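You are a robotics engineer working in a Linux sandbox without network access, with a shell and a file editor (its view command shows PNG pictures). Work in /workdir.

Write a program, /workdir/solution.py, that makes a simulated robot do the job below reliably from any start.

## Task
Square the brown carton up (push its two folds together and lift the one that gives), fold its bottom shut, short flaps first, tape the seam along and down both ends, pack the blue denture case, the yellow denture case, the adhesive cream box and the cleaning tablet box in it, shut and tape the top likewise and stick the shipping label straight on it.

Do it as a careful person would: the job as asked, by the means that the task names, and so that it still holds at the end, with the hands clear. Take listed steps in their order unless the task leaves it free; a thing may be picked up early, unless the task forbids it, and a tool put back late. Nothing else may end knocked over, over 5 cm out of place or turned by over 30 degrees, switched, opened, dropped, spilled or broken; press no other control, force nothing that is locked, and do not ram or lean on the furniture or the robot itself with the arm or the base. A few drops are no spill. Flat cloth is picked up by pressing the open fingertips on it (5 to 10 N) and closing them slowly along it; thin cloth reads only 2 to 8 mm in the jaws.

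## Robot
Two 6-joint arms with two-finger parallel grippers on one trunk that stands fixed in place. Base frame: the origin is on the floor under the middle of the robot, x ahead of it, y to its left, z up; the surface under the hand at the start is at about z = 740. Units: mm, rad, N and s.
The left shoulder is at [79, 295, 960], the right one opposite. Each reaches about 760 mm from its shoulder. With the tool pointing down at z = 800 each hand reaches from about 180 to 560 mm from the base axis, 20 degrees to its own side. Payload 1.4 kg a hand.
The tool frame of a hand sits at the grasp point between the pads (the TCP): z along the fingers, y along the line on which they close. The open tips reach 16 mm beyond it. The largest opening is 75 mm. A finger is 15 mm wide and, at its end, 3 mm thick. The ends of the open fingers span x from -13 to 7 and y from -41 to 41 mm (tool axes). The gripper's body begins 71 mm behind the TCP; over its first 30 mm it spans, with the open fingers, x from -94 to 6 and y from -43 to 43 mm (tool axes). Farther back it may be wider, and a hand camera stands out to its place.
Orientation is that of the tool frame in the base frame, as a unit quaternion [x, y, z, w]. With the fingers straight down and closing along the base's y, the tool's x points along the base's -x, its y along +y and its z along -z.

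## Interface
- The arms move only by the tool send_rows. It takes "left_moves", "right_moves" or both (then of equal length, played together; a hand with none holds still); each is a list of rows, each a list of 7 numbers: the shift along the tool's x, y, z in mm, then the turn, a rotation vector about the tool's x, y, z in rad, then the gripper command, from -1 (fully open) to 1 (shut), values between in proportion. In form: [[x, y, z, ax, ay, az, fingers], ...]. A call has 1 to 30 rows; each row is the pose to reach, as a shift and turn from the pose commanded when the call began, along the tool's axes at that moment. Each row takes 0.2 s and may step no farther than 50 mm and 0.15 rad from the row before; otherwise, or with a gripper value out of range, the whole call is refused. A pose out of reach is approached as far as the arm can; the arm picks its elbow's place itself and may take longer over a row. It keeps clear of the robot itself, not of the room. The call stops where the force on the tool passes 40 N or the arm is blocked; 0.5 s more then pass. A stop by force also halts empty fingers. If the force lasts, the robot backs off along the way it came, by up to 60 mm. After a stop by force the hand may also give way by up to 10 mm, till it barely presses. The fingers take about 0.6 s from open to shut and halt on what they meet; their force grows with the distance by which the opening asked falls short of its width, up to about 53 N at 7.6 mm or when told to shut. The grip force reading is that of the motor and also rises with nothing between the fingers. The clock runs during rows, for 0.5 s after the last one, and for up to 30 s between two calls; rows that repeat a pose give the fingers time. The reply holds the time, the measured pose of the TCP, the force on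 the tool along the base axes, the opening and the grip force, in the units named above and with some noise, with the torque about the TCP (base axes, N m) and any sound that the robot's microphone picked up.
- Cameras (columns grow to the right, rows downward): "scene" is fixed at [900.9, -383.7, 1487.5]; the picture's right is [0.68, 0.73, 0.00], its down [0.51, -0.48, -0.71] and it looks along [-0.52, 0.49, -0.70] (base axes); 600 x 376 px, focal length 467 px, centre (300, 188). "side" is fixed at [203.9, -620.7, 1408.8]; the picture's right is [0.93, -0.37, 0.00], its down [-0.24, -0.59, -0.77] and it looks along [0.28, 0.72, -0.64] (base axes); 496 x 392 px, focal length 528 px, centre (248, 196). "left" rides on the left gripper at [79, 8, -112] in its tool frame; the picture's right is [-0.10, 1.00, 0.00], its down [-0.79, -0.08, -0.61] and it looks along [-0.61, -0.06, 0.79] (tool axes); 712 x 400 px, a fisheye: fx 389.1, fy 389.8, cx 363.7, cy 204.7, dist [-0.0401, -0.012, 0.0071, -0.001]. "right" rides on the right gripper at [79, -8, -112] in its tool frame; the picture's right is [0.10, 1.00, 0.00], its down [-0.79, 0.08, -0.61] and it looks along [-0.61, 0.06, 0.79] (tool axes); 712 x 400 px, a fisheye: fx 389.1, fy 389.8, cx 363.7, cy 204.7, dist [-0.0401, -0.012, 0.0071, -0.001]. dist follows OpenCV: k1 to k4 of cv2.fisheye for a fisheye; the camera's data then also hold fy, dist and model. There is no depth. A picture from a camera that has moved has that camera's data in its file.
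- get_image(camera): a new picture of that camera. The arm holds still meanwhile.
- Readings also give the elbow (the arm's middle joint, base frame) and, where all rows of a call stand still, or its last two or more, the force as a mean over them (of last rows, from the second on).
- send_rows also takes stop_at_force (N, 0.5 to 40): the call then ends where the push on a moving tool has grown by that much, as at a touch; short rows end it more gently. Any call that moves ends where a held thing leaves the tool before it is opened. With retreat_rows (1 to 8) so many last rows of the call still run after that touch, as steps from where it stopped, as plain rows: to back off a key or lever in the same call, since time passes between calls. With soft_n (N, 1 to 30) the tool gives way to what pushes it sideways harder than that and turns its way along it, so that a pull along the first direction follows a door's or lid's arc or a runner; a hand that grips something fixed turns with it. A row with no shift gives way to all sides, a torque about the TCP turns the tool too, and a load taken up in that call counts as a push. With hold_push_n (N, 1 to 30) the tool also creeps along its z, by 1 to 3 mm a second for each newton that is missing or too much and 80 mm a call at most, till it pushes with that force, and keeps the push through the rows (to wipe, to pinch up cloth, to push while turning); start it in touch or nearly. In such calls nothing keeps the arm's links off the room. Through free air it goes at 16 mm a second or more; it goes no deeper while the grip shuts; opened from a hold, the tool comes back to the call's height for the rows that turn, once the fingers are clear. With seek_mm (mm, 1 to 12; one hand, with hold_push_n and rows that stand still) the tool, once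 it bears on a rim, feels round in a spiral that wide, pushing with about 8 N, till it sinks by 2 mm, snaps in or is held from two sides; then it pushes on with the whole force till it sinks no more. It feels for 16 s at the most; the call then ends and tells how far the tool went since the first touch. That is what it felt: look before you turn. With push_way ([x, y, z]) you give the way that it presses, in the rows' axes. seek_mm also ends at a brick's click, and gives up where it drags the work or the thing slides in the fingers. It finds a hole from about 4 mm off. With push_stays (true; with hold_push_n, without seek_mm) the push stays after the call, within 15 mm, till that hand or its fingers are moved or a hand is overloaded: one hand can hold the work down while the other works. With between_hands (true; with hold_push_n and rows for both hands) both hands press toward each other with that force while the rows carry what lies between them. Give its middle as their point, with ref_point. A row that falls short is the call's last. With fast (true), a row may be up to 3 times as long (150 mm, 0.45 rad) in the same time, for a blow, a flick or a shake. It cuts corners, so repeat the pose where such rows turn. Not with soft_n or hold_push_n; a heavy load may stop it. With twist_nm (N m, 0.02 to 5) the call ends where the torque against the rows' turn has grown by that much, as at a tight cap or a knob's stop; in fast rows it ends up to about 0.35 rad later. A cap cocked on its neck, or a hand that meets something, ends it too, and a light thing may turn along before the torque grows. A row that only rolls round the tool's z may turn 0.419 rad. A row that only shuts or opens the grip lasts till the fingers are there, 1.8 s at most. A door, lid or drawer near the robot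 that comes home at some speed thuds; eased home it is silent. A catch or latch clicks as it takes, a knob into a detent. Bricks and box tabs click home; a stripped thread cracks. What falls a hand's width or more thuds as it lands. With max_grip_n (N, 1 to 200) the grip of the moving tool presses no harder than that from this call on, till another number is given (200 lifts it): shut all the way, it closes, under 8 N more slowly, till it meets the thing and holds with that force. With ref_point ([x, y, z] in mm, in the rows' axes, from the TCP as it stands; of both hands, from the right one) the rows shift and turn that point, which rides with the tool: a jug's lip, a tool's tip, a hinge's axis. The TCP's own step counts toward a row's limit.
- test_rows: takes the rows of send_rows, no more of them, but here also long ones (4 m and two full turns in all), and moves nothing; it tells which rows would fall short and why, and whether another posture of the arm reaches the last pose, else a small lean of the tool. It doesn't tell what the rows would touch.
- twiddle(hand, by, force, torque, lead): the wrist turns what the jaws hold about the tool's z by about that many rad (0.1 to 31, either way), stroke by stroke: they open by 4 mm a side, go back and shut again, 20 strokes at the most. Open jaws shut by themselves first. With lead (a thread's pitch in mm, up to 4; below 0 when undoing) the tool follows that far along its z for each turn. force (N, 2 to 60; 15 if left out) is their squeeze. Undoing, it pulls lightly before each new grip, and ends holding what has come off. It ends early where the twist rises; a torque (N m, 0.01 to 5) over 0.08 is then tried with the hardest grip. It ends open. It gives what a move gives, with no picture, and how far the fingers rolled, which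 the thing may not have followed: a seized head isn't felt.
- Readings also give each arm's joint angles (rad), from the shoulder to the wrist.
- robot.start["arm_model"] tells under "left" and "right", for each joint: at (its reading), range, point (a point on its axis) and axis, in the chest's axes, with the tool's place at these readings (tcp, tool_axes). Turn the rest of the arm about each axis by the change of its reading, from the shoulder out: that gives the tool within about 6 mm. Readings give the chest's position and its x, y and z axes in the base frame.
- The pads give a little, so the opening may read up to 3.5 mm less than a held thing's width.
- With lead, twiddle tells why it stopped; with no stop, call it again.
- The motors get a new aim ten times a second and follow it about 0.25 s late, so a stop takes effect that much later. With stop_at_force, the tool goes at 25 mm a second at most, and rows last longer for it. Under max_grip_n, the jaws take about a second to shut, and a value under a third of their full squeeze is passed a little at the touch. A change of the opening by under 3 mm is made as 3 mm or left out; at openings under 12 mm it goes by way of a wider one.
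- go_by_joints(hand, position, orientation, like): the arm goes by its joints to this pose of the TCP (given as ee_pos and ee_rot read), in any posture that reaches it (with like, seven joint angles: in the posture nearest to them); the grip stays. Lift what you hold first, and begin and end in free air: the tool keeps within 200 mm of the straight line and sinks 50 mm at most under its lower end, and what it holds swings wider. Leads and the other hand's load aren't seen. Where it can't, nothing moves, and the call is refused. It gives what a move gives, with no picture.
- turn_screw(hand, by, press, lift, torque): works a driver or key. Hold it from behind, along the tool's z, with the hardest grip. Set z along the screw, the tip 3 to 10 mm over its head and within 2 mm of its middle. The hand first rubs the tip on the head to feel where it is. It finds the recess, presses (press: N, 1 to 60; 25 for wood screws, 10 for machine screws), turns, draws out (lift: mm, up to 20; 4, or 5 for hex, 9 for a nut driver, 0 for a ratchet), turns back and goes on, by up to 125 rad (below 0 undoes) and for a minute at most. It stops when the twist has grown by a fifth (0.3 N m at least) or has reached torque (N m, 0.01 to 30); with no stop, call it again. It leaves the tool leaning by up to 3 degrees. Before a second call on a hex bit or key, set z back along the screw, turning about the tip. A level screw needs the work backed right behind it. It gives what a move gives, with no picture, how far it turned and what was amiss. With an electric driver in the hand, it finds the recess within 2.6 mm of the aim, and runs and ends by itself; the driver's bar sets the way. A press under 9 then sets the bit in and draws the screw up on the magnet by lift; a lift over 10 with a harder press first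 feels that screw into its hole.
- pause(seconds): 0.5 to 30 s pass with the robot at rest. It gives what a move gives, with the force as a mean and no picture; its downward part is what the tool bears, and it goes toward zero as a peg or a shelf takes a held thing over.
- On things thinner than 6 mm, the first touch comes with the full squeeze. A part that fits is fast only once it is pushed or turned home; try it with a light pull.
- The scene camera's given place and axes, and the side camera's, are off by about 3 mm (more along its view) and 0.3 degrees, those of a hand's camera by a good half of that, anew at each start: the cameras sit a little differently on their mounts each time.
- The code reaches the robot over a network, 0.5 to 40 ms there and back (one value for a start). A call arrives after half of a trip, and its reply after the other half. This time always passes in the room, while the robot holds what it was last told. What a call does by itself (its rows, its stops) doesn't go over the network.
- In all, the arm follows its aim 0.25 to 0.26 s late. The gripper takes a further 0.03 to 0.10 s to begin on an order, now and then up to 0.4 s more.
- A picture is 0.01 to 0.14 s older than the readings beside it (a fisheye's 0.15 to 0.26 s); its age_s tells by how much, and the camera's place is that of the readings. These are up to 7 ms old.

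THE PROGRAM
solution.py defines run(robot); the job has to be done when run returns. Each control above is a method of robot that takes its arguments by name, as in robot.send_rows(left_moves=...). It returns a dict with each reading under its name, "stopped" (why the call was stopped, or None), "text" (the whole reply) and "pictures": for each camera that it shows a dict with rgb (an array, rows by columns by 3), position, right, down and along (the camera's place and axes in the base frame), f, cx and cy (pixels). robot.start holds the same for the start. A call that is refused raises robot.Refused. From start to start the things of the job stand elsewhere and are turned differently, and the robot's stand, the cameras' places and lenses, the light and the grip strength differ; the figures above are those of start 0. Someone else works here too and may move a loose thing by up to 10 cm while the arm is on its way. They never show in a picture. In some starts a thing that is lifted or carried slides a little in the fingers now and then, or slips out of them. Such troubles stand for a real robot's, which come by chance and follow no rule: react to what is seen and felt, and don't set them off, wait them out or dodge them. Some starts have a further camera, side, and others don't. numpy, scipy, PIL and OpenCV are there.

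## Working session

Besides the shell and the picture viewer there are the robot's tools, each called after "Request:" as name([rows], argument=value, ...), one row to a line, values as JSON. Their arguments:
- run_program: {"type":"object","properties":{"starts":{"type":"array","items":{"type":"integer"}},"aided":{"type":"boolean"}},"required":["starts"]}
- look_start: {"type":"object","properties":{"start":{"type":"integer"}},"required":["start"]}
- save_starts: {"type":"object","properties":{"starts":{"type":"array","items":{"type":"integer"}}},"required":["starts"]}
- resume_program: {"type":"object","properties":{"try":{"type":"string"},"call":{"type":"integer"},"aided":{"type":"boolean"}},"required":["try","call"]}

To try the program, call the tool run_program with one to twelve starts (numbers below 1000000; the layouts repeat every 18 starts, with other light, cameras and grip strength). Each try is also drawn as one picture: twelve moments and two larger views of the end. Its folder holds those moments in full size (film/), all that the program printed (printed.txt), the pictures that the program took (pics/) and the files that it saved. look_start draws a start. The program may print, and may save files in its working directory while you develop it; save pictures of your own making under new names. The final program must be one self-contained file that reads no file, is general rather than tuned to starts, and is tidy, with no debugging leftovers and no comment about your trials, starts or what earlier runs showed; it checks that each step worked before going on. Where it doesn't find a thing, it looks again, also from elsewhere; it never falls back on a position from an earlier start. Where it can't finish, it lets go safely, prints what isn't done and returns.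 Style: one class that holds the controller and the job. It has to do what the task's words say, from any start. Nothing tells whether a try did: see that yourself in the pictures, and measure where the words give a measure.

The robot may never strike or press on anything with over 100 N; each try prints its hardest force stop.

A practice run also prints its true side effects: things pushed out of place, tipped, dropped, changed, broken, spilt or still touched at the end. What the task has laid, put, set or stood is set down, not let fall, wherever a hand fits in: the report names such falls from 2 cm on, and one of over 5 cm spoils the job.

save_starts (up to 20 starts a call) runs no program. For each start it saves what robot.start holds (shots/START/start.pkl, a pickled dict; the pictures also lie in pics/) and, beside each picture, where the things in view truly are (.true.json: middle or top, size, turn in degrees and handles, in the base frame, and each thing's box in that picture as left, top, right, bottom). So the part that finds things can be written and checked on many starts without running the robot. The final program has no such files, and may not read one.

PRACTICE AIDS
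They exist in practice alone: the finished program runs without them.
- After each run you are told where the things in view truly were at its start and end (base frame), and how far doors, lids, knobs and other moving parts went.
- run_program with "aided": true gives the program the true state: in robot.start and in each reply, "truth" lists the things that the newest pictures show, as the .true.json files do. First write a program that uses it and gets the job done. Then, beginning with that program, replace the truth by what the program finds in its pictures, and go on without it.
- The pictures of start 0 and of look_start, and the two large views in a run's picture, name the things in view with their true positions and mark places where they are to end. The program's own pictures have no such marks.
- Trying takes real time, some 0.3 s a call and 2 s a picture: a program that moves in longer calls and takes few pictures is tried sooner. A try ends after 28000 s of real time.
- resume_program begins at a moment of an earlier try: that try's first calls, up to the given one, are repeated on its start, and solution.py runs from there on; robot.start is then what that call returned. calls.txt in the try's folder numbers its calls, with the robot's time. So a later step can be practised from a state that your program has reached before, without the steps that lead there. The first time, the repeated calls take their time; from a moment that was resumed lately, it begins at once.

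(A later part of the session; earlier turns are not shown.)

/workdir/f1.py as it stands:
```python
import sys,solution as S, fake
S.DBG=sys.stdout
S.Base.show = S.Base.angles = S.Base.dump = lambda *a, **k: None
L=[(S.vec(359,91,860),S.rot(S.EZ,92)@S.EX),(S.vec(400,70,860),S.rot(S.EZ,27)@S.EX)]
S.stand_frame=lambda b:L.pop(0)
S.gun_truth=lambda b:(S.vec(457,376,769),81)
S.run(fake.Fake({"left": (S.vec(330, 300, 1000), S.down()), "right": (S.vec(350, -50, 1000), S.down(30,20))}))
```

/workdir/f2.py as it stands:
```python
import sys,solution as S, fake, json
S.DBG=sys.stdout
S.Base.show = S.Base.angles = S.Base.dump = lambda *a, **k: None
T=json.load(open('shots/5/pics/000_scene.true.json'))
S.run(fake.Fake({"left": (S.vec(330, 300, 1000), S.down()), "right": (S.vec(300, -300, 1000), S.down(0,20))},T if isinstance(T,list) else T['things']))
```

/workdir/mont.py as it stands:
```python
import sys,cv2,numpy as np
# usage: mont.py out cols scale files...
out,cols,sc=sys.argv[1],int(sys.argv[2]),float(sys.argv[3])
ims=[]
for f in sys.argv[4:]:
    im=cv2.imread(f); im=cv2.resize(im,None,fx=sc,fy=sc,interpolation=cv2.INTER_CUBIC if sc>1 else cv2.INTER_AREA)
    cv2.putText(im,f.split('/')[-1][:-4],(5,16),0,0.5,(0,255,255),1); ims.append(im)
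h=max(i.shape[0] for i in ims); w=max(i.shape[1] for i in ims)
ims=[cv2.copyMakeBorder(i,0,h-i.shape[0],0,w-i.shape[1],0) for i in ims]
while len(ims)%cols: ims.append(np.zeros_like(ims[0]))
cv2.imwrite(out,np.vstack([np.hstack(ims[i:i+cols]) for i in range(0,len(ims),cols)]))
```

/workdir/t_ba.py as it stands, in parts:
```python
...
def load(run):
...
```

```bash
cd /workdir && cat src/see.py t_ba8.py t_bench.py dev.py
```

```text
def sag(q):
    """How far the wrist gives under the hand's weight, for rows of joint angles."""
    lean, swing = q[:, 1:4].sum(1), q[:, 4] - np.pi / 2
    give = np.zeros_like(q)
    give[:, 3], give[:, 4] = np.sin(lean) * (0.95 + 0.62 * np.cos(swing)), 0.62 * np.sin(swing) * np.cos(lean)
    return rad(0.6) * give


def to_pixels(view, points):
    d = (points - view["eye"]) @ view["axes"]
    r = np.hypot(d[..., 0], d[..., 1]) + 1e-9
    if view["dist"] is None:
        scale = 1 / np.maximum(d[..., 2], 1e-6)
    else:
        t = np.minimum(np.arctan2(r, d[..., 2]), 1.5)
        scale = t * np.polyval([*view["dist"][::-1], 1], t * t) / r
    return view["centre"] + view["focal"] * d[..., :2] * scale[..., None]


def to_rays(view, pixels):
    d = (pixels - view["centre"]) / view["focal"]
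    r = np.linalg.norm(d, axis=-1, keepdims=True) + 1e-9
    t = np.arctan(r) if view["dist"] is None else r
    for _ in range(0 if view["dist"] is None else 6):
        t = r / np.polyval([*view["dist"][::-1], 1], t * t)
    return np.concatenate([d / r * np.sin(t), np.cos(t)], -1) @ view["axes"].T


def to_level(view, pixels, z):
    d = to_rays(view, pixels)
    return view["eye"] + d * (z - view["eye"][2]) / np.minimum(d[..., 2:], -1e-3)


def sample(image, pixels, outside=0.0):
    return ndimage.map_coordinates(image, [pixels[..., 1], pixels[..., 0]], order=1, cval=outside)


def entry(eye, rays, box):
    """How far along each ray the box begins; infinite where the ray misses it."""
    middle, axes, half = box
    o, d = (eye - middle) @ axes, rays @ axes + 1e-12
    a, b = (-half - o) / d, (half - o) / d
    near, far = np.minimum(a, b).max(-1), np.maximum(a, b).min(-1)
    return np.where((near < far) & (near > 0), near, np.inf)


def depth(eye, rays, boxes):
    return np.min([np.full(rays.shape[:-1], np.inf)] + [entry(eye, rays, box) for box in boxes], 0)


def edge_points(boxes, spacing):
    """Points along the boxes' edges: the box's number, the place in it and the edge's direction."""
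    out = []
    for i, (_, _, half) in enumerate(boxes):
        for k in np.flatnonzero(half > spacing):
            n = int(2 * half[k] / spacing)
            for signs in ((0, 1, 1), (0, 1, -1), (0, -1, 1), (0, -1, -1)):
                places = np.roll(signs, k) * half + np.outer(np.linspace(-1, 1, n + 2)[1:-1], np.eye(3)[k] * half[k])
                out.append(np.column_stack([np.full(n, i), places, np.tile(np.eye(3)[k], (n, 1))]))
    return np.vstack(out)


def placed(boxes, marks):
    i = marks[:, 0].astype(int)
    return np.array([b[0] for b in boxes])[i] + np.einsum("nij,nj->ni", np.array([b[1] for b in boxes])[i], marks[:, 1:4])


def outline(view, colour, boxes, reach, spacing=6, blockers=()):
    """Points on the boxes' outline, with the pixel at which the colour ends near each and the outward direction there."""
    marks = edge_points(boxes, spacing)
    points = placed(boxes, marks)
    px = to_pixels(view, points)
    t = to_pixels(view, placed(boxes, marks[:, :4] + np.pad(marks[:, 4:], ((0, 0), (1, 0))))) - px
    n = t[:, ::-1] * (1, -1) / (np.linalg.norm(t, axis=1, keepdims=True) + 1e-9)
    hit = [np.isfinite(depth(view["eye"], to_rays(view, px + n * s), boxes)) for s in (-0.2, 0.2, -3, 3)]
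    n *= np.where(hit[0], 1, -1)[:, None]
    ok = (hit[0] != hit[1]) & (hit[2] == hit[0]) & (hit[3] == hit[1]) & (sample(view["open"], px) > 0.99)
    ok &= depth(view["eye"], to_rays(view, px), blockers) > np.linalg.norm(points - view["eye"], axis=1) - 3
    marks, px, n = marks[ok], px[ok], n[ok]
    steps = np.arange(-reach - 3, reach + 3.1, 0.5)
    line = px[:, None] + steps[:, None] * n[:, None]
    mask, level = tint(view, colour)
    inside, value = sample(mask, line), sample(level, line)
    fall = (value[:, 4:-8] - value[:, 8:-4]) * (inside[:, :-12] > 0.5) * (inside[:, 12:] < 0.5) * (sample(view["open"], line)[:, 12:] > 0.99)
    fall = np.pad(fall, ((0, 0), (1, 1)))
    k, rows = np.clip((fall / (1 + (np.linspace(-1, 1, fall.shape[1])) ** 2)).argmax(1), 1, fall.shape[1] - 2), np.arange(len(px))
    a, b, c = fall[rows, k - 1], fall[rows, k], fall[rows, k + 1]
    shift = -reach + 0.5 * (k - 1 + np.clip(0.5 * (a - c) / np.minimum(a - 2 * b + c, -1e-6), -1, 1))
    found = b > 3
    return marks[found], (px + n * shift[:, None])[found], n[found], len(px)


def tint(view, colour):
    """Where the picture has that colour, and a level that falls at its rim."""
    if colour not in view:
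        r, g, b = np.moveaxis(cv2.GaussianBlur(view["rgb"].astype(np.float32), (0, 0), 0.7) / view["cast"], -1, 0)
        top = np.maximum(np.maximum(r, g), b) + 4
        hue = deg(np.arctan2(np.sqrt(3) * (g - b), 2 * r - g - b))
        full = 1 - (np.minimum(np.minimum(r, g), b) + 4) / top
        low, high, least, most, bright, weights = COLOURS[colour]
        mask = ((hue - low) % 360 < high - low) & (full > least) & (full < most) & (top > bright) & (view["open"] > 0)
        view[colour] = mask.astype(np.float32), weights[0] * r + weights[1] * g + weights[2] * b
    return view[colour]


COLOURS = {"brown": (22, 48, 0.22, 0.68, 35, (1, 0, -1))}


def misses(view, boxes, found):
    marks, px, n = found[:3]
    return ((to_pixels(view, placed(boxes, marks)) - px) * n).sum(1)


def improve(residual, x):
    """One Gauss-Newton step."""
    r = residual(x)
    J = np.column_stack([(residual(x + 1e-4 * e) - r) * 1e4 for e in np.eye(len(x))])
    return x - np.linalg.lstsq(J, r, rcond=None)[0]


def flat_carton(x):
    """The panels of the flat carton; x: its middle and yaw."""
    G = rot(EZ, x[2])
    parts = [(70, 1.8, 0, 118, 95), (-70, 10.9, 0, 118, 95), (95, 8, -2, 48, 70), (95, 8, -2, 114.5, 64), (-95, 4, -2, 48, 70), (-95, 4, -2, 114.5, 64)]
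    return [(vec(x[0], x[1], TABLE + z) + G[:, 1] * v, G @ rot(EX, tilt), vec(a, b, 1.75)) for v, z, tilt, a, b in parts]


def matches(views):
    """Pairs of rays, in their cameras' axes, that seem to show the same spot."""
    sift, seen, rows = cv2.SIFT_create(1200, contrastThreshold=0.02), [], []
    for i, view in enumerate(views):
        keys, d = sift.detectAndCompute(cv2.cvtColor(view["rgb"], cv2.COLOR_RGB2GRAY), view["open"].astype(np.uint8))
        d, rays = np.sqrt(d / d.sum(1, keepdims=True)), to_rays(view, np.array([k.pt for k in keys]) - 0.25) @ view["axes"]
        for j, (e, others) in enumerate(seen):
            S = d @ e.T
            best, two = S.argmax(1), np.partition(S, -2, 1)[:, -2:]
            ok = (S.argmax(0)[best] == np.arange(len(d))) & (1 - two[:, 1] < 0.64 * (1 - two[:, 0]))
            rows.append(np.column_stack([np.full((ok.sum(), 3), (i, j, ok.sum())), rays[ok], others[best[ok]]]))
        seen.append((d, rays))
    return np.vstack(rows)


def aim(views, errors):
    """Gives the hand views their true places; errors: for each hand six joint offsets and the camera's shift and turn."""
    for hand, e in zip(HANDS, errors):
        own = [v for v in views if v["hand"] == hand]
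        if own:
            q = np.array([v["q"] for v in own])
            turn = Rot.from_rotvec(rad(e[9:])).as_matrix()
            for v, p, R in zip(own, *chain(hand, q + rad(e[:6]) + sag(q))[:2]):
                v["eye"], v["axes"] = p + R @ (v["mount"][0] + e[6:9]), R @ turn @ v["mount"][1]


def crossing(views, pairs):
    """By how many pixels the paired rays miss each other, and whether they meet at a likely place."""
    eye, axes = np.array([v["eye"] for v in views]), np.array([v["axes"] for v in views])
    i, j = pairs[:, :2].T.astype(int)
    a, b, base = np.einsum("nij,nj->ni", axes[i], pairs[:, 3:6]), np.einsum("nij,nj->ni", axes[j], pairs[:, 6:]), eye[j] - eye[i]
    n = np.cross(a, b)
    size = (n * n).sum(1) + 1e-9
    far = np.array([(np.cross(base, d) * n).sum(1) / size for d in (b, a)])
    return 390 * (n * base).sum(1) / np.sqrt(size) / (np.hypot(*far) + 1e-9), (far > 80).all(0) & (far < 1200).all(0) & (size > 0.01)


def calibrate(views, locate):
    """The arms' errors and the flat carton's pose that fit the hand pictures best."""
    pairs = matches(views)
    usual, spread = np.tile([0, 0.3, 0, 1.5] + [0] * 8, 2), np.tile([1.2, 0.6, 0.6, 2.2, 1.5, 1.5] + [1.7] * 3 + [0.17] * 3, 2)
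    x = np.r_[usual, 0, 0, 0]
    for step, scale in enumerate((25, 15, 9, 5, 3, 2, 4, 3, 2, 1.2, 1, 1)):
        aim(views, x[:24].reshape(2, 12))
        if step == 6:
            x[24:] = locate(views)
        miss, likely = crossing(views, pairs)
        weight = likely / (1 + (miss / scale) ** 2) / np.sqrt(1 + pairs[:, 2] / 15)
        found = [(v, outline(v, "brown", flat_carton(x[24:]), round(4 * scale), 10)) for v in views] if step >= 6 else []
        trust = [0.6 / (1 + (misses(v, flat_carton(x[24:]), f) / scale / 1.5) ** 2) for v, f in found]

        def residual(y):
            aim(views, y[:24].reshape(2, 12))
            boxes = flat_carton(y[24:])
            parts = [crossing(views, pairs)[0] * weight] + [misses(v, boxes, f) * w for (v, f), w in zip(found, trust)]
            return np.r_[np.concatenate(parts) / scale, (y[:24] - usual) / spread]
        x = improve(residual, x)
    aim(views, x[:24].reshape(2, 12))
    return x[:24].reshape(2, 12), x[24:], np.concatenate([misses(v, flat_carton(x[24:]), f) for v, f in found])


def make_view(picture, hand=None, pose=None, opening=0):
    rgb = np.asarray(picture["rgb"])
    view = dict(rgb=rgb, hand=hand, eye=vec(*picture["position"]), axes=np.column_stack([picture[k] for k in ("right", "down", "along")]),
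                focal=vec(picture["f"], picture.get("fy", picture["f"])), centre=vec(picture["cx"], picture["cy"]), dist=picture.get("dist"),
                open=np.ones(rgb.shape[:2], np.float32), cast=np.ones(3, np.float32))
    if hand:
        p, R = pose
        view.update(q=ik(hand, p, R)[0], mount=(R.T @ (view["eye"] - p), R.T @ view["axes"]))
        for side in (-1, 1):
            for part in ([(x, side * (opening / 2 + y), z) for x, z, thick in FINGER_RIM for y in (-1, thick)], [(x, y, z) for x in (-97, 8) for y in np.linspace(-50, 50, 9) for z in (-60, -88)]):
                hull = cv2.convexHull(to_pixels(view, p + np.array(part) @ R.T).astype(np.int32))
                cv2.fillConvexPoly(view["open"], hull, 0)
        view["open"] = cv2.erode(view["open"], np.ones((13, 13)))
    return view


FINGER_RIM = [(7, 16, 3), (-5, 16, 3), (7, -5, 8), (7, -28, 17), (7, -45, 29), (7, -62, 29), (-55, -42, 28), (-97, -56, 28)]
from dev import *
exec(open('t_ba7.py').read().split('names=')[0].split('import *')[1])
for run in sys.argv[1:]:
    V,T=load(run); ct=flat_truth(T)
    st=pickle.load(open(f'shots/{run.split("start")[1]}/start.pkl','rb'))
    log=[l for l in pickle.load(open(f'runs/{run}/log.pkl','rb')) if l[1] in HANDS]
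    e,c,m=calibrate(V,lambda V:ct+(5,-5,1))
    pairs=matches(V); miss,likely=crossing(V,pairs); pairs=pairs[likely&(abs(miss)<2.5)]
    w=1/np.sqrt(1+pairs[:,2]/15)
    found=[(v,outline(v,'brown',flat_carton(c),4,10)) for v in V]
    D={}
    for h in HANDS:
        own=[v for v in V if v['hand']==h]; q=np.array([v['q'] for v in own])
        D[h]=own,q,torques(h,q),np.array([ik(h,*l[0])[0] for l in log if l[1]==h])-q
    def tq_(h,q,tq,dq,e,S):
        return q+rad(e[:6]+vec(0,S[0],S[0],S[1],S[1],0)*tq+vec(0,0,0,1,1,0)*S[2]*np.tanh(tq/.05)+vec(S[3],0,0,0,0,0)*np.tanh(dq*KP/RUB*3))
    def aim2(E,S):
        for hand,e in zip(HANDS,E):
            own,q,tq,dq=D[hand]; turn=Rot.from_rotvec(rad(e[9:12])).as_matrix(); s=SIDE[hand]
            P,Rs=chain(hand,tq_(hand,q,tq,dq,e,S))[:2]
            o=vec(60,300*s,960); B=Rot.from_rotvec(rad([e[15],e[16],0])).as_matrix()
            for v,p,R in zip(own,P,Rs):
                p=o+e[12:15]+B@(p-o); R=B@R
                v['eye'],v['axes']=p+R@(v['mount'][0]+e[6:9]),R@turn@v['mount'][1]
    print(run,len(pairs))
    for tilt in (0.01,2):
        x=np.r_[np.pad(e,((0,0),(0,5))).ravel(),np.zeros(4)]
        def parts(y):
            aim2(y[:34].reshape(2,17),y[34:]); B=flat_carton(ct)
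            return crossing(V,pairs)[0],np.concatenate([misses(v,B,f) for v,f in found])
        for it in range(7):
            a,b=parts(x); wa=w/np.sqrt(1+(a/.7)**2); wb=.4/np.sqrt(1+(b/1.5)**2)
            def res(y):
                a,b=parts(y); return np.r_[a*wa*2,b*wb*2,y[:34]/np.tile([1.5]*6+[1.7]*3+[.17]*3+[20]*3+[tilt]*2,2),y[34:]/10]
            x=improve(res,x)
        a,b=parts(x)
        print('  %.3f %.3f'%(np.median(abs(a)),np.median(abs(b))),x[34:])
        for h,e_ in zip(HANDS,x[:34].reshape(2,17)):
            q0=ik(h,vec(*st[h+'_ee_pos']),Rot.from_quat(st[h+'_ee_rot']).as_matrix())[0]
            print('     ',e_.round(1).tolist(),'wrist-only at start',(fk(h,q0+rad(e_[:6])*(0,0,0,1,1,1))[0]-fk(h,q0)[0]).round(1))
from lib import *
import pickle
t = np.linspace(0, 1, 30)
RIMS = [(vec(-165, -410 + 400 * t, 0), EX), (vec(-165, 400 * t, 0), EX), (vec(-160 + 600 * t, -420, 0), EY), (vec(-160 + 500 * t, 405, 0), EY), (vec(447, -410 + 270 * t, 0), EX)]
def bench_of(views, flat):
    ims = [np.log(cv2.GaussianBlur(v['rgb'].astype(np.float32), (0, 0), 1) + 10) for v in views]
    def at(v, im, P):
        px = to_pixels(v, P).round().astype(int); ok = (px >= 0).all(-1) & (px < im.shape[1::-1]).all(-1)
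        px = px * ok[..., None]
        return im[px[..., 1], px[..., 0]], ok
    best = vec(*flat[0][:2], heading(flat[1][:, 0]))
    for d, span in (20, vec(70, 70, 25)), (7, vec(20, 20, 4)):
        def score(x, y, yaw):
            pose, total = (vec(x, y, TABLE), turn(EZ, yaw)), 0
            for v, im in zip(views, ims):
                for P, n in RIMS:
                    (a, oa), (b, ob) = (at(v, im, within(pose, (P + k * d * n, EYE))[0]) for k in (-1, 1))
                    diff = (a - b); diff = np.clip(diff + 4 * (diff - diff.mean(-1, keepdims=True)), -0.3, 0.3) * (oa & ob)[..., None]
                    total = total + size(diff.mean(-2))
            return total
        best, s = search(score, *zip(best - span, best + span))
    return vec(*best[:2], TABLE), turn(EZ, best[2])
ims = []; B = {}
for s in range(18):
    V = [view_of(shot(s)['pictures'][c]) for c in ('scene', 'side')]; f = flat_of(truth(s))
    B[s] = b = bench_of(V, f)
    T = truth(s); loc = lambda n: ((vec(*T[n]['centre']) - b[0]) @ b[1]).round().astype(int).tolist()[:2] + [round(wrap(T[n].get('yaw', 0) - heading(b[1][:,0])))] if n in T else None
    print(s, b[0][:2].round(), round(heading(b[1][:, 0])), 'flat', ((f[0] - b[0]) @ b[1])[:2].round(), round(heading(f[1][:, 0]) - heading(b[1][:, 0])), 'lever', loc('door lever'), 'gun', loc('red tape gun'), 'label', loc('shipping label'), 'shoulder', ((vec(60, 300, 0) - b[0]) @ b[1])[:2].round())
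    im = rect(V[s in (2, 4, 6, 10, 15, 17, 13, 14)], b, (-250, 500), (-500, 480), 3.5); im = (255 * (im / 255) ** 0.7).astype(np.uint8)
    for P, n in RIMS + [(vec(235, -135 + 420 * t, 0), 0)]:
        for u, v, _ in P: cv2.circle(im, (round((480 - v) / 3.5), round((500 - u) / 3.5)), 0, (255, 0, 0), -1)
    cv2.putText(im, str(s), (3, 14), 0, .5, (255, 255, 0)); ims.append(im)
pickle.dump(B, open('bench.pkl', 'wb')); sheet(ims, 5)
import pickle,sys,time
exec(open('src/base.py').read().replace('open("dbg.txt", "w")','sys.stdout'))
for f in ('geo','see'): exec(open(f'src/{f}.py').read())
def load(run):
    log=pickle.load(open(f'runs/{run}/log.pkl','rb')); V=[]; T={}
    for tag,cam,r in log:
        T.update({t['name'].replace('brown carton ',''):t for t in r.get('truth') or []})
        if cam in HANDS:
            V.append(make_view(r['pictures'][cam],cam,(vec(*r[cam+'_ee_pos']),Rot.from_quat(r[cam+'_ee_rot']).as_matrix()),r[cam+'_opening']))
    return V,T
def flat_truth(T):
    l,b=vec(*T['left wall']['centre']),vec(*T['back wall']['centre']); v=unit((l-vec(*T['back wall']['pivot']))*(1,1,0))
    c=(l-95*v+b+70*v)/2
    return vec(c[0],c[1],deg(np.arctan2(-v[0],v[1])))
def draw(v,boxes,found=None,scale=1):
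    im=cv2.resize((v['rgb']*(0.5+0.5*v['open'][...,None])).astype(np.uint8)[...,::-1],None,fx=scale,fy=scale,interpolation=cv2.INTER_CUBIC)
    P=lambda a:tuple(int(round((k+.5)*scale-.5)) for k in np.clip(a,-1e4,1e4))
    if boxes:
      for a in to_pixels(v,placed(boxes,edge_points(boxes,4) if found is None else found[0])): cv2.circle(im,P(a),1,(0,0,255),-1)
    if found is not None:
        for a in found[1]: cv2.circle(im,P(a),1,(0,255,0),-1)
    return im
def sheet(ims,cols,path='v/m.png',scale=1):
    h,w=max(i.shape[0] for i in ims),max(i.shape[1] for i in ims); out=np.zeros((h*-(-len(ims)//cols),w*cols,3),np.uint8)
    for k,i in enumerate(ims): out[k//cols*h:k//cols*h+i.shape[0],k%cols*w:k%cols*w+i.shape[1]]=i
    cv2.imwrite(path,cv2.resize(out,None,fx=scale,fy=scale,interpolation=cv2.INTER_AREA))
```

```bash
cd /workdir && cat src/sq.py && sed -n 1,146p src/turn.py && cat src/gun.py x1.py
```

```text
TIP = vec(0, 0, 16)


def flatframe(T):
    f = T["front bottom flap"]
    v = vec(*f["axis"]); v[2] = 0; v = unit(v); u = np.cross(v, EZ)
    c = vec(*f["pivot"]) + 48 * u - 70 * v; c[2] = TABLE
    return c, u, v


def gcmd(opening):
    return 2 * (75 - opening) / 75 - 1


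def at(h, t, R, F=(0, 0, 0), off=TIP):
    return bear(h, t - R @ off, R, (vec(*F), t))


def square(b, top=148, zl=0.0, zr=8.5, shift=90):
    OFF = {"left": TIP, "right": vec(0, -13, 16)}
    tip = lambda h: b.pose(h)[0] + b.pose(h)[1] @ OFF[h]
    A = lambda h, t, F=(0, 0, 0): at(h, t, R[h], F, OFF[h])
    c, u, v = flatframe(b.truth)
    yaw = deg(np.arctan2(u[1], u[0]))
    R = {"left": rot(u, -30) @ down(yaw, 10), "right": rot(u, 20) @ down(yaw, 20)}
    P = {h: c + v * 190 * SIDE[h] for h in HANDS}
    b.move(left=A("left", P["left"] + EZ * 60) + (1,), right=A("right", P["right"] + EZ * 60) + (gcmd(26),))
    b.move(**{h: A(h, P[h] + EZ * 15) for h in HANDS}, step=15)
    b.move(**{h: A(h, P[h], (0, 0, -4)) for h in HANDS}, step=5)
    z0 = {h: tip(h)[2] for h in HANDS}
    Z = {"left": z0["left"] + zl, "right": z0["right"] + zr}
    off = {h: 0.0 for h in HANDS}
    for y in (187, 184, 181, 178, 174, 170, 166, 162):
        b.move(**{h: A(h, (c + v * y * SIDE[h]) * vec(1, 1, 0) + EZ * (Z[h] + off[h])) for h in HANDS}, step=5)
        for h in HANDS:
            off[h] += 0.7 * (Z[h] - tip(h)[2])
    T = {h: tip(h) for h in HANDS}
    say("tips", T, z0)
    L = lambda y, z, fy=0, fz=0: A("left", T["left"] + v * y + EZ * z, v * fy + EZ * fz)
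    Rt = lambda y, z, fy=0, fz=0: A("right", T["right"] + v * y + EZ * z, v * fy + EZ * fz)
    b.move(left=L(0, 0, -7, -0.6), right=Rt(0, 0, 8, -1), step=8)
    b.move(right=Rt(0, 30, 8), step=8)
    for f in (12, 16, 20, 23, 26, 29, 32, 35):
        b.move(left=L(0, 0, -f * 0.9, -2), right=Rt(0, 30, f, -0.08 * f), step=10); b.angles(f)
        if b.truth["left wall"]["now"] > 5:
            break
    arc = lambda a, s=0, fy=0, fz=0, dz=0: Rt(140 - 140 * np.cos(rad(a)) - s, 140 * np.sin(rad(a)) - 10 + dz, fy, fz)
    for a, f in ((17, 19), (24, 17), (32, 13), (40, 9), (50, 6), (60, 3)):
        b.move(left=L(0, 0, -f, -3), right=arc(a, 0, f, -f * np.tan(rad(a / 3)), 5), step=12); b.angles(a); b.show(a, ["right"])
    b.move(left=L(0, 4), right=arc(60))
    b.move(left=L(-shift, 4), right=arc(60, shift), step=10); b.show("shift"); b.angles()
    for a in (75, 90, 100):
        b.move(right=arc(a, shift, 1), step=10); b.show(a, ["right"]); b.angles()
    b.move(right=arc(100, shift, 1, -5, -3), step=5); b.show("press", ["right"]); b.angles()
    b.move(left=L(-shift + 20, 50), step=15)
    b.move(left=L(-shift + 60, 200))
    for a in (110, 120, 130, 138):
        b.move(right=arc(a, shift, 2, -3, 3), step=10); b.show(a, ["right"]); b.angles()
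    b.wait(15)
    for a in (135, 120, 105, 90):
        b.move(right=arc(a, shift, 0, 0, 10), step=10); b.angles(a)
    b.move(right=arc(85, shift, 0, 0, 60), step=10); b.angles("free")


def thing_boxes(T):
    out = [T["wall"]] if "wall" in T else []
    for n, t in T.items():
        if n != "wall" and "size" in t and "centre" in t and len(t["size"]) == 3 and "carton" not in n and n != "label feeder":
            c, h = vec(*t["centre"]), vec(*t["size"]) / 2
            if n == "shipping label":
                c, h = c * (1, 1, 0) + (0, 0, 778) + rot(EZ, t["yaw"]) @ vec(0, 13, 0), vec(60, 72, 38)
            out.append((c, rot(EZ, t["yaw"]), h))
    return out


def room_gap(h, p, R, opening, boxes, table=True):
    c, r, m = balls(h, p, R, opening)
    g = min([m.min() * 150] + [box_gap(c, r, B).min() - 10 for B in BODY] + [box_gap(c, r, B).min() for B in boxes] + [(c[..., 2] - r).min() - TABLE if table else 1e3])
    return g, c, r


def plan_turn(c0, C0, c1, C1, boxes, grip, share=1.0):
    w = rotvec(C1 @ C0.T)
    ks = np.linspace(0, 1, 5)
    D = Rot.from_rotvec(ks[:, None] * w).as_matrix()
    Dh = Rot.from_rotvec(ks[:, None] * w * share).as_matrix()
    Cs = D @ C0
    cs = c0 + (c1 - c0) * ks[:, None]
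    cs[:, 2] = TABLE + np.abs(Cs[:, 2, :]) @ vec(95, 70, 120)
    out = {}
    for h in HANDS:
        s = SIDE[h]
        wide = h == "right"
        def poses(x):
            y = vec(0, np.cos(rad(x[0])), np.sin(rad(x[0])))
            R = Cs @ frame(-s * EX * np.cos(rad(x[1])) + np.cross(EX, y) * np.sin(rad(x[1])), y)
            if not wide:
                R = Rot.from_rotvec(ks[:, None] * w * x[3]).as_matrix() @ R[0] @ rot(EZ, x[2])
            return cs + Cs @ vec(95 * s, *grip) - R @ TIP, R
        def score(x):
            p, R = poses(x)
            g, c, r = room_gap(h, p, R, 70 * wide, boxes)
            loc = (c - cs[:, None]) @ Cs
            dist = np.linalg.norm(loc[0] - vec(95 * s, *grip), axis=-1)
            own = box_gap(loc, r, (np.zeros(3), np.eye(3), vec(95, 70, 120)))
            return min(g, (own[:, TIPS:] / np.minimum(dist[TIPS:] / 120, 1)).min(), 30 + 100 * (abs(np.cos(rad(x[0]))) - 0.7) if wide else 35 + 5 * x[3])
        x, sc = search(score, (-90, -70, -180, 0.3), (270, 70, 180, 1))
        say("turn", h, x, sc)
        out[h] = poses(x)
    return out, cs, Cs


def transit(b, h, p, R, boxes, g=None, extra=None):
    """Goes through free air along a curve in joint space that keeps clear of things."""
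    o = HANDS[h == "left"]
    op = lambda k: (1 - b.grip[k]) * 37.5
    oc, orad, _ = balls(o, b.goal[o][0][None], b.goal[o][1][None], op(o))
    q0, q1 = ik(h, *b.goal[h])[0], ik(h, p, R)[0]
    opening = max(op(h), 0 if g is None else (1 - g) * 37.5)
    def curve(x, n):
        t = np.linspace(0, 1, n)[:, None]
        return q0 + (q1 - q0) * t + 3 * t * (1 - t) * ((1 - t) * x[:6] + t * x[6:])
    def gaps(x):
        q = curve(x, 21)
        P, Rs = chain(h, q)[:2]
        c, r, m = balls(h, P, Rs, opening)
        m = np.minimum(m, np.minimum(q - Q_MIN, Q_MAX - q).min(1))
        if extra is not None:
            c, r = np.concatenate([c, P[:, None] + extra[:, :3] @ Rs.transpose(0, 2, 1)], 1), np.r_[r, extra[:, 3]]
        return np.min([m * 300, (c[..., 2] - r).min(1) - TABLE, ball_gap(c, r, oc, orad).min((1, 2))] + [box_gap(c, r, B).min(1) for B in BODY + boxes], 0), P
    def score(x):
        G, P = gaps(x)
        s = np.r_[0, np.cumsum(np.linalg.norm(np.diff(P, axis=0), axis=1))]
        want = np.minimum(35, np.minimum(G[0] + 0.25 * s, G[-1] + 0.25 * (s[-1] - s)))
        return min((G - want).min(), 0) - 3 * np.abs(x).sum() - s[-1] / 100
    x = np.zeros(12)
    if gaps(x)[0].min() < 35:
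        best = score(x)
        for size in (0.4, 1.0):
            y, sc = search(score, [-size] * 12, [size] * 12, rounds=10, size=60)
            if sc > best:
                x, best = y, sc
            if best > -15:
                break
        say("transit", h, round(best), gaps(x)[0].round())
    n = int(np.abs(np.diff(curve(x, 21), axis=0)).max(1).sum() / 0.07) + 2
    return b.move(**{h: [(a, A, g) for a, A in zip(*chain(h, curve(x, n)[1:])[:2])]}, step=45, turn=0.145)


def quarter(b, c0, C0, c1, C1, grip, squeeze=4):
    boxes = thing_boxes(b.truth)
    out, cs, Cs = plan_turn(c0, C0, c1, C1, boxes, grip)
    X = C0[:, 0]
    own = [(c0, C0, vec(95, 70, 120))]
    for h in HANDS:
        p, R = out[h]
        transit(b, h, p[0] + X * SIDE[h] * 30, R[0], boxes + own, gcmd(70 * (h == 'right')))
    def W(k, f, out_by=0, dz=0):
        return {h: bear(h, out[h][0][k] + Cs[k][:, 0] * SIDE[h] * out_by + EZ * dz, out[h][1][k], (-f * SIDE[h] * Cs[k][:, 0], out[h][0][k] + out[h][1][k] @ TIP)) for h in HANDS}
    b.move(**W(0, 0), step=8)
    b.move(**W(0, squeeze), step=8); b.show("pinch"); b.angles()
    for k in range(5):
        b.move(**W(k, squeeze, 0, 20), step=12, turn=0.08); b.angles(k)
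    b.look("side", "scene")
    b.move(**W(4, squeeze, 0, -5), step=6); b.show("down"); b.angles()
    b.move(**W(4, 0, 30, -3), step=8); b.angles("free")


def hoist(b, c0, C0, end, c1, yaw1, sag=8):
    """end: -1 bottom, +1 top flap. C0: carton axes with Y up. Stands the carton with that end up."""
    boxes = thing_boxes(b.truth)
    X, up, out = C0[:, 0], C0[:, 1], C0[:, 2] * end
    axis = np.cross(out, up)
    dyaw = yaw1 - deg(np.arctan2(-out[1], -out[0]))
    hinge0 = c0 + up * 70 + out * 48
    back = rot(EZ, dyaw) @ -out
    hinge1 = c1 * (1, 1, 0) + EZ * (TABLE + 168) + back * 70
    ks = np.array([0, 0, 0.5, 1, 1, 1, 1, 1])
    edge = hinge1 - back * 140 - EZ * 168
    arc = [edge + back * (140 * np.sin(a) - 168 * np.cos(a)) + EZ * (168 * np.sin(a) + 140 * np.cos(a)) for a in rad((57, 57, 68, 79, 90))]
    top = arc[0] + EZ * 18
    hinges = np.array([hinge0, hinge0 + EZ * 30, (hinge0 + top) / 2 + EZ * 25, top] + [a + EZ * 3 for a in arc[1:]])
    def poses(x, side):
        bend, slant, along = x
        R0 = frame(-out * np.cos(rad(slant)) + X * np.sin(rad(slant)), up * side)
        tilt = bend + (90 - bend) * ks
        D = turns(EZ, rad(dyaw * ks)) @ turns(axis, rad(tilt))
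        p, R = hinges + D @ (out * 48 + X * along), D @ R0
        p[0] = hinge0 + out * 70 + X * along + D[0] @ (-out * 22 + up * (38 * np.tan(rad(bend)) + 20 - 37))
        return p, R
    def score(x, h, side):
        p, R = poses(x, side)
        g, c, r = room_gap(h, p, R, 40, boxes)
        c0_, r0_, _ = balls(h, p[:1], R[:1], 75)
        walls = min(box_gap(c0_, r0_, (c0 + X * s * 95, C0, vec(2, 70, 118))).min() for s in (-1, 1))
        return min(g, walls + 15, box_gap(c0_[:, 26:], r0_[26:], (c0, C0, vec(95, 70, 120))).min(), 45) - 0.3 * x[0] - 0.1 * abs(x[2])
    found = [(search(lambda x: score(x, h, side), (10, -60, -40), (45, 60, 40), rounds=4, size=42), h, side) for h in HANDS for side in (-1, 1)]
    say("hoist", found)
    (x, sc), h, side = max(found, key=lambda f: f[0][1])
    p, R = poses(x, side)
    transit(b, h, p[0] - R[0][:, 2] * 60, R[0], boxes + [(c0, C0, vec(95, 70, 120))], -1)
    b.move(**{h: (p[0], R[0])}, step=15); b.angles("in")
    b.move(**{h: [(p[1], R[1], -0.5)] + [(None, None, 1)] * 4}, step=10); b.angles("shut"); b.show("shut", [h])
    for k in range(2, 8):
        b.move(**{h: (p[k], R[k])}, step=12, turn=0.08); b.angles(k); b.show(k, [h])
    b.move(**{h: [(None, None, 0.2)] * 3}); b.angles("open")
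    b.move(**{h: (p[7] + EZ * 70,)}, step=15); b.angles("free")
    return h


def gun_grip(c, yaw, flip, a, gam):
    G = rot(EZ, yaw)
    return c + G @ vec(a, -15, -7), G @ frame(-EZ * np.cos(rad(gam)) + EX * np.sin(rad(gam)), EY * flip)


def gun_balls(flip, a, gam):
    S = np.array([(x, -15, 0, 18) for x in (-140, -112, -84, -56)] + [(35, 12, 0, 56), (-20, -15, -10, 22), (95, -30, -22, 12), (125, -25, 0, 14)] + [(142, -47, z, 13) for z in (-17, 0, 17)], float)
    p, R = gun_grip(np.zeros(3), 0, flip, a, gam)
    return np.column_stack([(S[:, :3] - p) @ R, S[:, 3]])


def take_gun(b, c, yaw, flip, a, gam, boxes):
    p, R = gun_grip(c, yaw, flip, a, gam)
    transit(b, "left", p - R[:, 2] * 70, R, boxes + [(c, rot(EZ, yaw), vec(153, 62, 29))], gcmd(55))
    b.move(left=(p - R[:, 2] * 35,), step=15); b.settle("left", 1); b.look("left")
    b.move(left=(p, R), step=8); b.show("at", ["left"])
    b.move(left=[(None, None, 1)] * 4); b.show("shut", ["left"])


def loaded(c, yaw, flip, a, gam, up=0, share=1.0):
    p, R = gun_grip(c + EZ * up, yaw, flip, a, gam)
    return bear("left", p, R, (EZ * 4.5 * share, c + rot(EZ, yaw) @ vec(30, 0, 0)))


def gun_truth(b):
    b.look("side"); b.look("scene")
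    g = b.truth["red tape gun"]; say(g)
    return vec(*g["centre"]), g["yaw"]


def turn_gun(b, c, yaw, spot, yaw1, flip, boxes):
    """Lays the gun down with its grip at that spot."""
    a, gam = -60, 0
    take_gun(b, c, yaw, flip, a, gam, boxes)
    g0 = c + rot(EZ, yaw) @ vec(a, -15, 0)
    at = lambda k: (g0 + (spot - g0) * k - rot(EZ, yaw + (yaw1 - yaw) * k) @ vec(a, -15, 0), yaw + (yaw1 - yaw) * k)
    b.move(left=loaded(c, yaw, flip, a, gam, 15), step=6)
    b.move(left=[loaded(*at(k), flip, a, gam, 15) for k in np.linspace(0, 1, 6)[1:]], step=12, turn=0.08); b.show("turned", ["left"])
    b.move(left=loaded(*at(1), flip, a, gam, 0, 0), step=5)
    b.move(left=[(None, None, gcmd(55))] * 3)
    b.move(left=(b.goal["left"][0] + EZ * 70,), step=15)
    return at(1)


def run(robot):
    b = Packer(robot)
    b.start5()
    carton = b.true_carton()
    b.things["carton"] = body(carton, 118)
    b.travel("left", (vec(300, 330, 1000), leaning(20, 0, 0)))
    gun = b.things["gun"][:2]
    b.take_gun(gun, -1)
    turned = tool_at(vec(372, 392, 769), turn(EZ, -50), vec(-60, -15, 0))
    b.follow(15, left=shifted(b.holding_gun(turned), 15 * EZ)); b.show("turned", "l")
    b.lay_gun(turned)
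    target = vec(400, 60, 860), turn(EZ, 27)
    b.fold_long_flaps(carton, target)
    b.peek(); say(TRUTH["red tape gun"], turned[0])
    g = TRUTH["red tape gun"]
    b.take_gun((vec(*g["centre"]), turn(EZ, g["yaw"])), 1)
    b.follow(15, left=shifted(b.goal["left"], 45 * EZ)); b.settle("left"); b.show("up", "l")
    b.peek(); say(TRUTH["red tape gun"], within(b.pose("left"), b.gun_hold)[0], b.bias["left"] * STIFFNESS)
```

```bash
cd /workdir && python3 mont.py v/a.png 2 1 start0/pics/000_scene.png start0/pics/000_side.png start0/pics/000_left.png start0/pics/000_right.png; ls runs/034_start5 runs/034_start5/pics | head -50; cat e15.py | head -60; ls -t e1*.py f1.py f2.py | head -3; grep -l "log.pkl" *.py
```

```text
runs/034_start5:
calls.txt
dbg.txt
film.png
log.pkl
moves.pkl
printed.txt
solution.py

def run(robot):
    b = Base(robot)
    b.truth.update(THINGS)
    b.sync("left"); b.sync("right")
    c, X = stand_frame(b); say(c, X)
    Y = np.cross(EZ, X)
    others = [flap_box(c, Y * s, True, 0) for s in (-1, 1)]
    thetas = np.linspace(-20, 140, 9)
    P = plan_pair(c, X, X, False, thetas, others, thing_boxes(b.truth))
    W = lambda k, f=0: {h: bear(h, P[h][0][k], P[h][1][k], (-unit(EZ * 0.6 - X * SIDE[h] * 0.8) * f, P[h][0][k])) for h in HANDS}
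    for k in range(2, 9):
        b.move(**W(k), step=8)
    for f in (2, 4, 7):
        b.move(**W(8, f), step=8); b.show("held"); b.angles()
        for k in (7, 6, 4, 3):
            b.move(**W(k), step=12)
        b.angles("free")
        for k in (4, 6, 8) if f < 7 else (1, 0):
            b.move(**W(k), step=12)
    for h in HANDS:
        b.move(**{h: (b.goal[h][0] + X * SIDE[h] * 60 + EZ * 20,)})
    fold_pair(b, c, X, True, 92, 2)
e13.py
e15.py
f2.py
dev.py
t_ba.py
t_ba7.py
t_ba8.py
t_ba9.py
t_cal.py
t_cal2.py
t_grip.py
t_gun.py
t_rect.pyls: cannot access 'runs/034_start5/pics': No such file or directory
```

View /workdir/v/a.png

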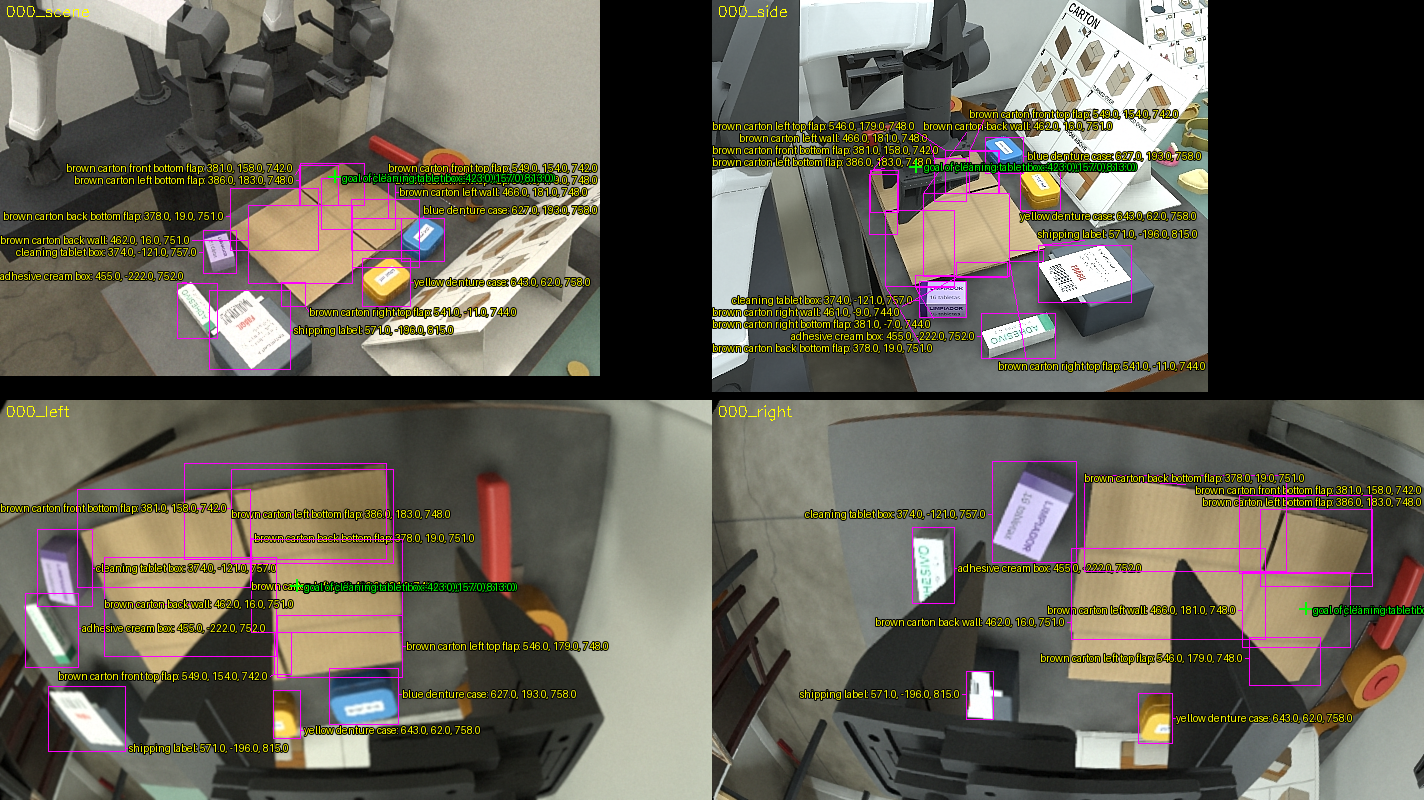

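```bash
cd /workdir && tail -42 runs/034_start5/solution.py; cat t_ba7.py | head -30; python3 - <<'E'
import pickle,numpy as np
for s in range(18):
    st=pickle.load(open(f'shots/{s}/start.pkl','rb'))
    print(s,[np.round(st[h+'_ee_pos']).astype(int).tolist() for h in ('left','right')],{c:np.round(p['position']).astype(int).tolist() for c,p in st['pictures'].items() if c in('scene','side')}, st['pictures']['scene']['rgb'].shape, round(st['pictures']['scene']['f']))
print({k:(v if k!='rgb' else 0) for k,v in st['pictures']['left'].items()})
print([k for k in st])
E
```

```text
    transit(b, "right", p[0], R[0], boxes + [body_box(c, X, 100)], -1)
    b.move(right=(p[1], R[1]), step=8); b.angles()
    b.move(right=bear("right", p[1], R[1], (-EZ * force, p[1])), step=6); b.angles("held"); b.show("held", ["right"])

CAM = {h: (vec(79, 8 * SIDE[h], -112), vec(-0.61, -0.06 * SIDE[h], 0.79)) for h in HANDS}


def run(robot):
    b = Base(robot)
    b.look("scene")
    c, u, v = flatframe(b.truth)
    yaw = deg(np.arctan2(u[1], u[0]))
    G = rot(EZ, yaw)
    boxes = [(c + v * 860 + EZ * 460, G, vec(2000, 500, 1000)), (c + u * 400 + EZ * 130, G, vec(150, 400, 140)), (c, G, vec(600, 600, 85))]
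    rng = np.random.default_rng(1)
    park = {h: (c * (0, 1, 0) * 0.5 + vec(300, 400 * SIDE[h] - 100, 1020), down(0, 25)) for h in HANDS}
    for h, o in (HANDS[::-1], HANDS):
        transit(b, o, *park[o], boxes, 1)
        q = rng.uniform(Q_MIN + 0.12, Q_MAX - 0.12, (400000, 6))
        q[:, 0] = rng.uniform(-0.4, 1.4, len(q))
        p, R = chain(h, q)[:2]
        eye = p + R @ CAM[h][0]
        d = c - eye; n = np.linalg.norm(d, axis=1)
        ax = R @ rot(EY, 6) @ CAM[h][1]
        ok = (n > 230) & (n < 400) & ((d * ax).sum(1) / n > np.cos(rad(12))) & (-d[:, 2] / n > 0.55) & (p[:, 0] > 230)
        q, p, R = q[ok], p[ok], R[ok]
        cs, rs, m = balls(h, p, R, 0)
        g = np.min([box_gap(cs, rs, B).min(1) for B in boxes + BODY] + [ball_gap(cs, rs, *held(b, o)).min((1, 2))], 0)
        ok = (g > 35) & (m > 0.1)
        q, p, R = q[ok], p[ok], R[ok]
        pick = [0]
        for _ in range(21):
            pick.append(np.min([np.linalg.norm((q - q[i]) * (2, 2, 2, 1.5, 1.5, 1), axis=1) for i in pick], 0).argmax())
        say(h, len(q))
        now = ik(h, *b.goal[h])[0]
        while pick:
            i = min(pick, key=lambda i: np.abs(q[i] - now).max()); pick.remove(i); now = q[i]
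            if not transit(b, h, p[i], R[i], boxes, 1):
                b.sync(h)
            b.move(**{h: [(None,)] * 2})
            b.look(h, tag=b.cmd[h])
    b.dump()
from dev import *
def torques(hand,q):
    p,R,A,(sh,el,j4,wr)=chain(hand,q); s=SIDE[hand]
    Y=A[:,:,1]; X5=-s*A[:,:,0]; Z6=-s*R[:,:,2]
    ms=[(0.9,(sh+el)/2,2),(1.2,el*0.45+j4*0.55,3),(0.4,(j4+wr)/2,4),(0.75,wr+R@vec(10,0,85),6)]
    ax=[None,(Y,sh),(Y,el),(Y,j4),(X5,wr),(Z6,wr)]
    T=np.zeros_like(q)
    for j in range(1,6):
        for m,c,k in ms:
            if k>j: T[:,j]+=(np.cross(c-ax[j][1],-EZ*9.81e-3*m)*ax[j][0]).sum(1)
    return T
names=['c2','c3','c4','c5','c6']+['g%d'%j for j in range(2,7)]+['f%d'%j for j in range(1,7)]+['z','roll','pitch','dy','dx','dz']+['r%d'%j for j in range(1,7)]+['L1','L2','L3','L4']
for run in sys.argv[1:]:
    V,T=load(run); ct=flat_truth(T)
    log=[l for l in pickle.load(open(f'runs/{run}/log.pkl','rb')) if l[1] in HANDS]
    e,c,m=calibrate(V,lambda V:ct+(5,-5,1))
    pairs=matches(V); miss,likely=crossing(V,pairs); pairs=pairs[likely&(abs(miss)<2.5)]
    w=1/np.sqrt(1+pairs[:,2]/15)
    found=[(v,outline(v,'brown',flat_carton(c),4,10)) for v in V]
    D={}
    for h in HANDS:
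        own=[v for v in V if v['hand']==h]; q=np.array([v['q'] for v in own])
        D[h]=own,q,torques(h,q),np.array([ik(h,*l[0])[0] for l in log if l[1]==h])-q
    def aim2(E,S):
        for hand,e in zip(HANDS,E):
            own,q,tq,dq=D[hand]; turn=Rot.from_rotvec(rad(e[9:12])).as_matrix(); s=SIDE[hand]
            qq=q+rad(e[:6]+np.r_[0,S[:5]]*tq+np.r_[0,S[5:10]]*np.tanh(tq/.05)+S[10:16]*np.tanh(dq*KP/RUB*3))+S[22:28]*.01*(q-q.mean(0))
            P,Rs,A,(sh,el,j4,wr)=chain(hand,qq)
            P=P+S[28]*(el-sh)/264+S[29]*(j4-el)/252+S[30]*(wr-j4)/74+S[31]*Rs[:,:,2]
            o=vec(0,0,960); B=Rot.from_rotvec(rad([S[17],S[18],0])).as_matrix()
0 [[330, 220, 955], [322, -81, 956]] {'scene': [901, -384, 1488], 'side': [204, -621, 1409]} (376, 600, 3) 467
1 [[335, 208, 955], [282, -433, 953]] {'scene': [78, -528, 1654], 'side': [-194, -916, 2236]} (376, 600, 3) 388
2 [[339, 202, 955], [324, -83, 955]] {'scene': [-54, -943, 1546], 'side': [1103, 16, 1366]} (376, 600, 3) 516
3 [[300, 258, 1020], [297, -401, 952]] {'scene': [1048, -238, 1513], 'side': [-726, -1248, 2318]} (376, 600, 3) 459
4 [[290, 166, 1018], [270, -452, 991]] {'scene': [1168, 138, 1441], 'side': [-427, -1761, 2031]} (376, 600, 3) 446
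5 [[334, 215, 955], [290, -424, 1012]] {'scene': [1262, -468, 1722], 'side': [41, -87, 1779]} (376, 600, 3) 516
6 [[347, 273, 955], [304, -387, 987]] {'scene': [1080, -390, 1385], 'side': [168, -88, 1858]} (376, 600, 3) 470
7 [[255, 95, 1006], [256, -468, 988]] {'scene': [57, -536, 1641], 'side': [1154, 254, 1914]} (376, 600, 3) 390
8 [[305, 250, 1025], [301, -401, 952]] {'scene': [94, -541, 1657], 'side': [790, -465, 1657]} (376, 600, 3) 392
9 [[277, 189, 1010], [280, -441, 1013]] {'scene': [227, -570, 1660], 'side': [853, -500, 1632]} (376, 600, 3) 516
10 [[359, 167, 955], [275, -446, 954]] {'scene': [726, -661, 1542], 'side': [179, -204, 1780]} (376, 600, 3) 516
11 [[347, 275, 954], [295, -409, 952]] {'scene': [94, -480, 1652], 'side': [-176, -853, 2244]} (376, 600, 3) 375
12 [[160, 544, 955], [315, -347, 954]] {'scene': [507, -438, 1651], 'side': [642, -914, 2215]} (376, 600, 3) 516
13 [[344, 251, 955], [292, -419, 982]] {'scene': [-53, -666, 1953], 'side': [1204, 104, 1953]} (376, 600, 3) 516
14 [[340, 203, 955], [284, -435, 954]] {'scene': [146, -845, 1885], 'side': [868, -455, 1620]} (376, 600, 3) 516
15 [[313, 245, 983], [287, -428, 986]] {'scene': [979, 231, 1418], 'side': [145, -66, 1801]} (376, 600, 3) 444
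16 [[281, 179, 1023], [310, -123, 955]] {'scene': [966, 77, 1526], 'side': [-765, -1308, 2104]} (376, 600, 3) 482
17 [[306, 136, 991], [251, -478, 1001]] {'scene': [992, -396, 1544], 'side': [130, -289, 1775]} (376, 600, 3) 471
{'position': array([ 225.9,  142.7, 1101.9]), 'right': array([0.0981, 0.9952, 0.0062]), 'down': array([ 0.7811, -0.0809,  0.6192]), 'along': array([ 0.6167, -0.0559, -0.7852]), 'f': 389.1, 'cx': 363.7, 'cy': 204.7, 'fy': 389.8, 'dist': array([-0.0401, -0.012 ,  0.0071, -0.001 ]), 'model': 'fisheye', 'age_s': 0.172, 'rgb': 0}
['stopped', 'text', 'time', 'left_ee_pos', 'left_ee_rot', 'left_contact_force', 'left_torque', 'left_opening', 'left_grip_force', 'left_joint angles', 'left_elbow', 'right_ee_pos', 'right_ee_rot', 'right_contact_force', 'right_torque', 'right_opening', 'right_grip_force', 'right_joint angles', 'right_elbow', 'chest position', 'chest axes', 'pictures', 'arm_model']
```

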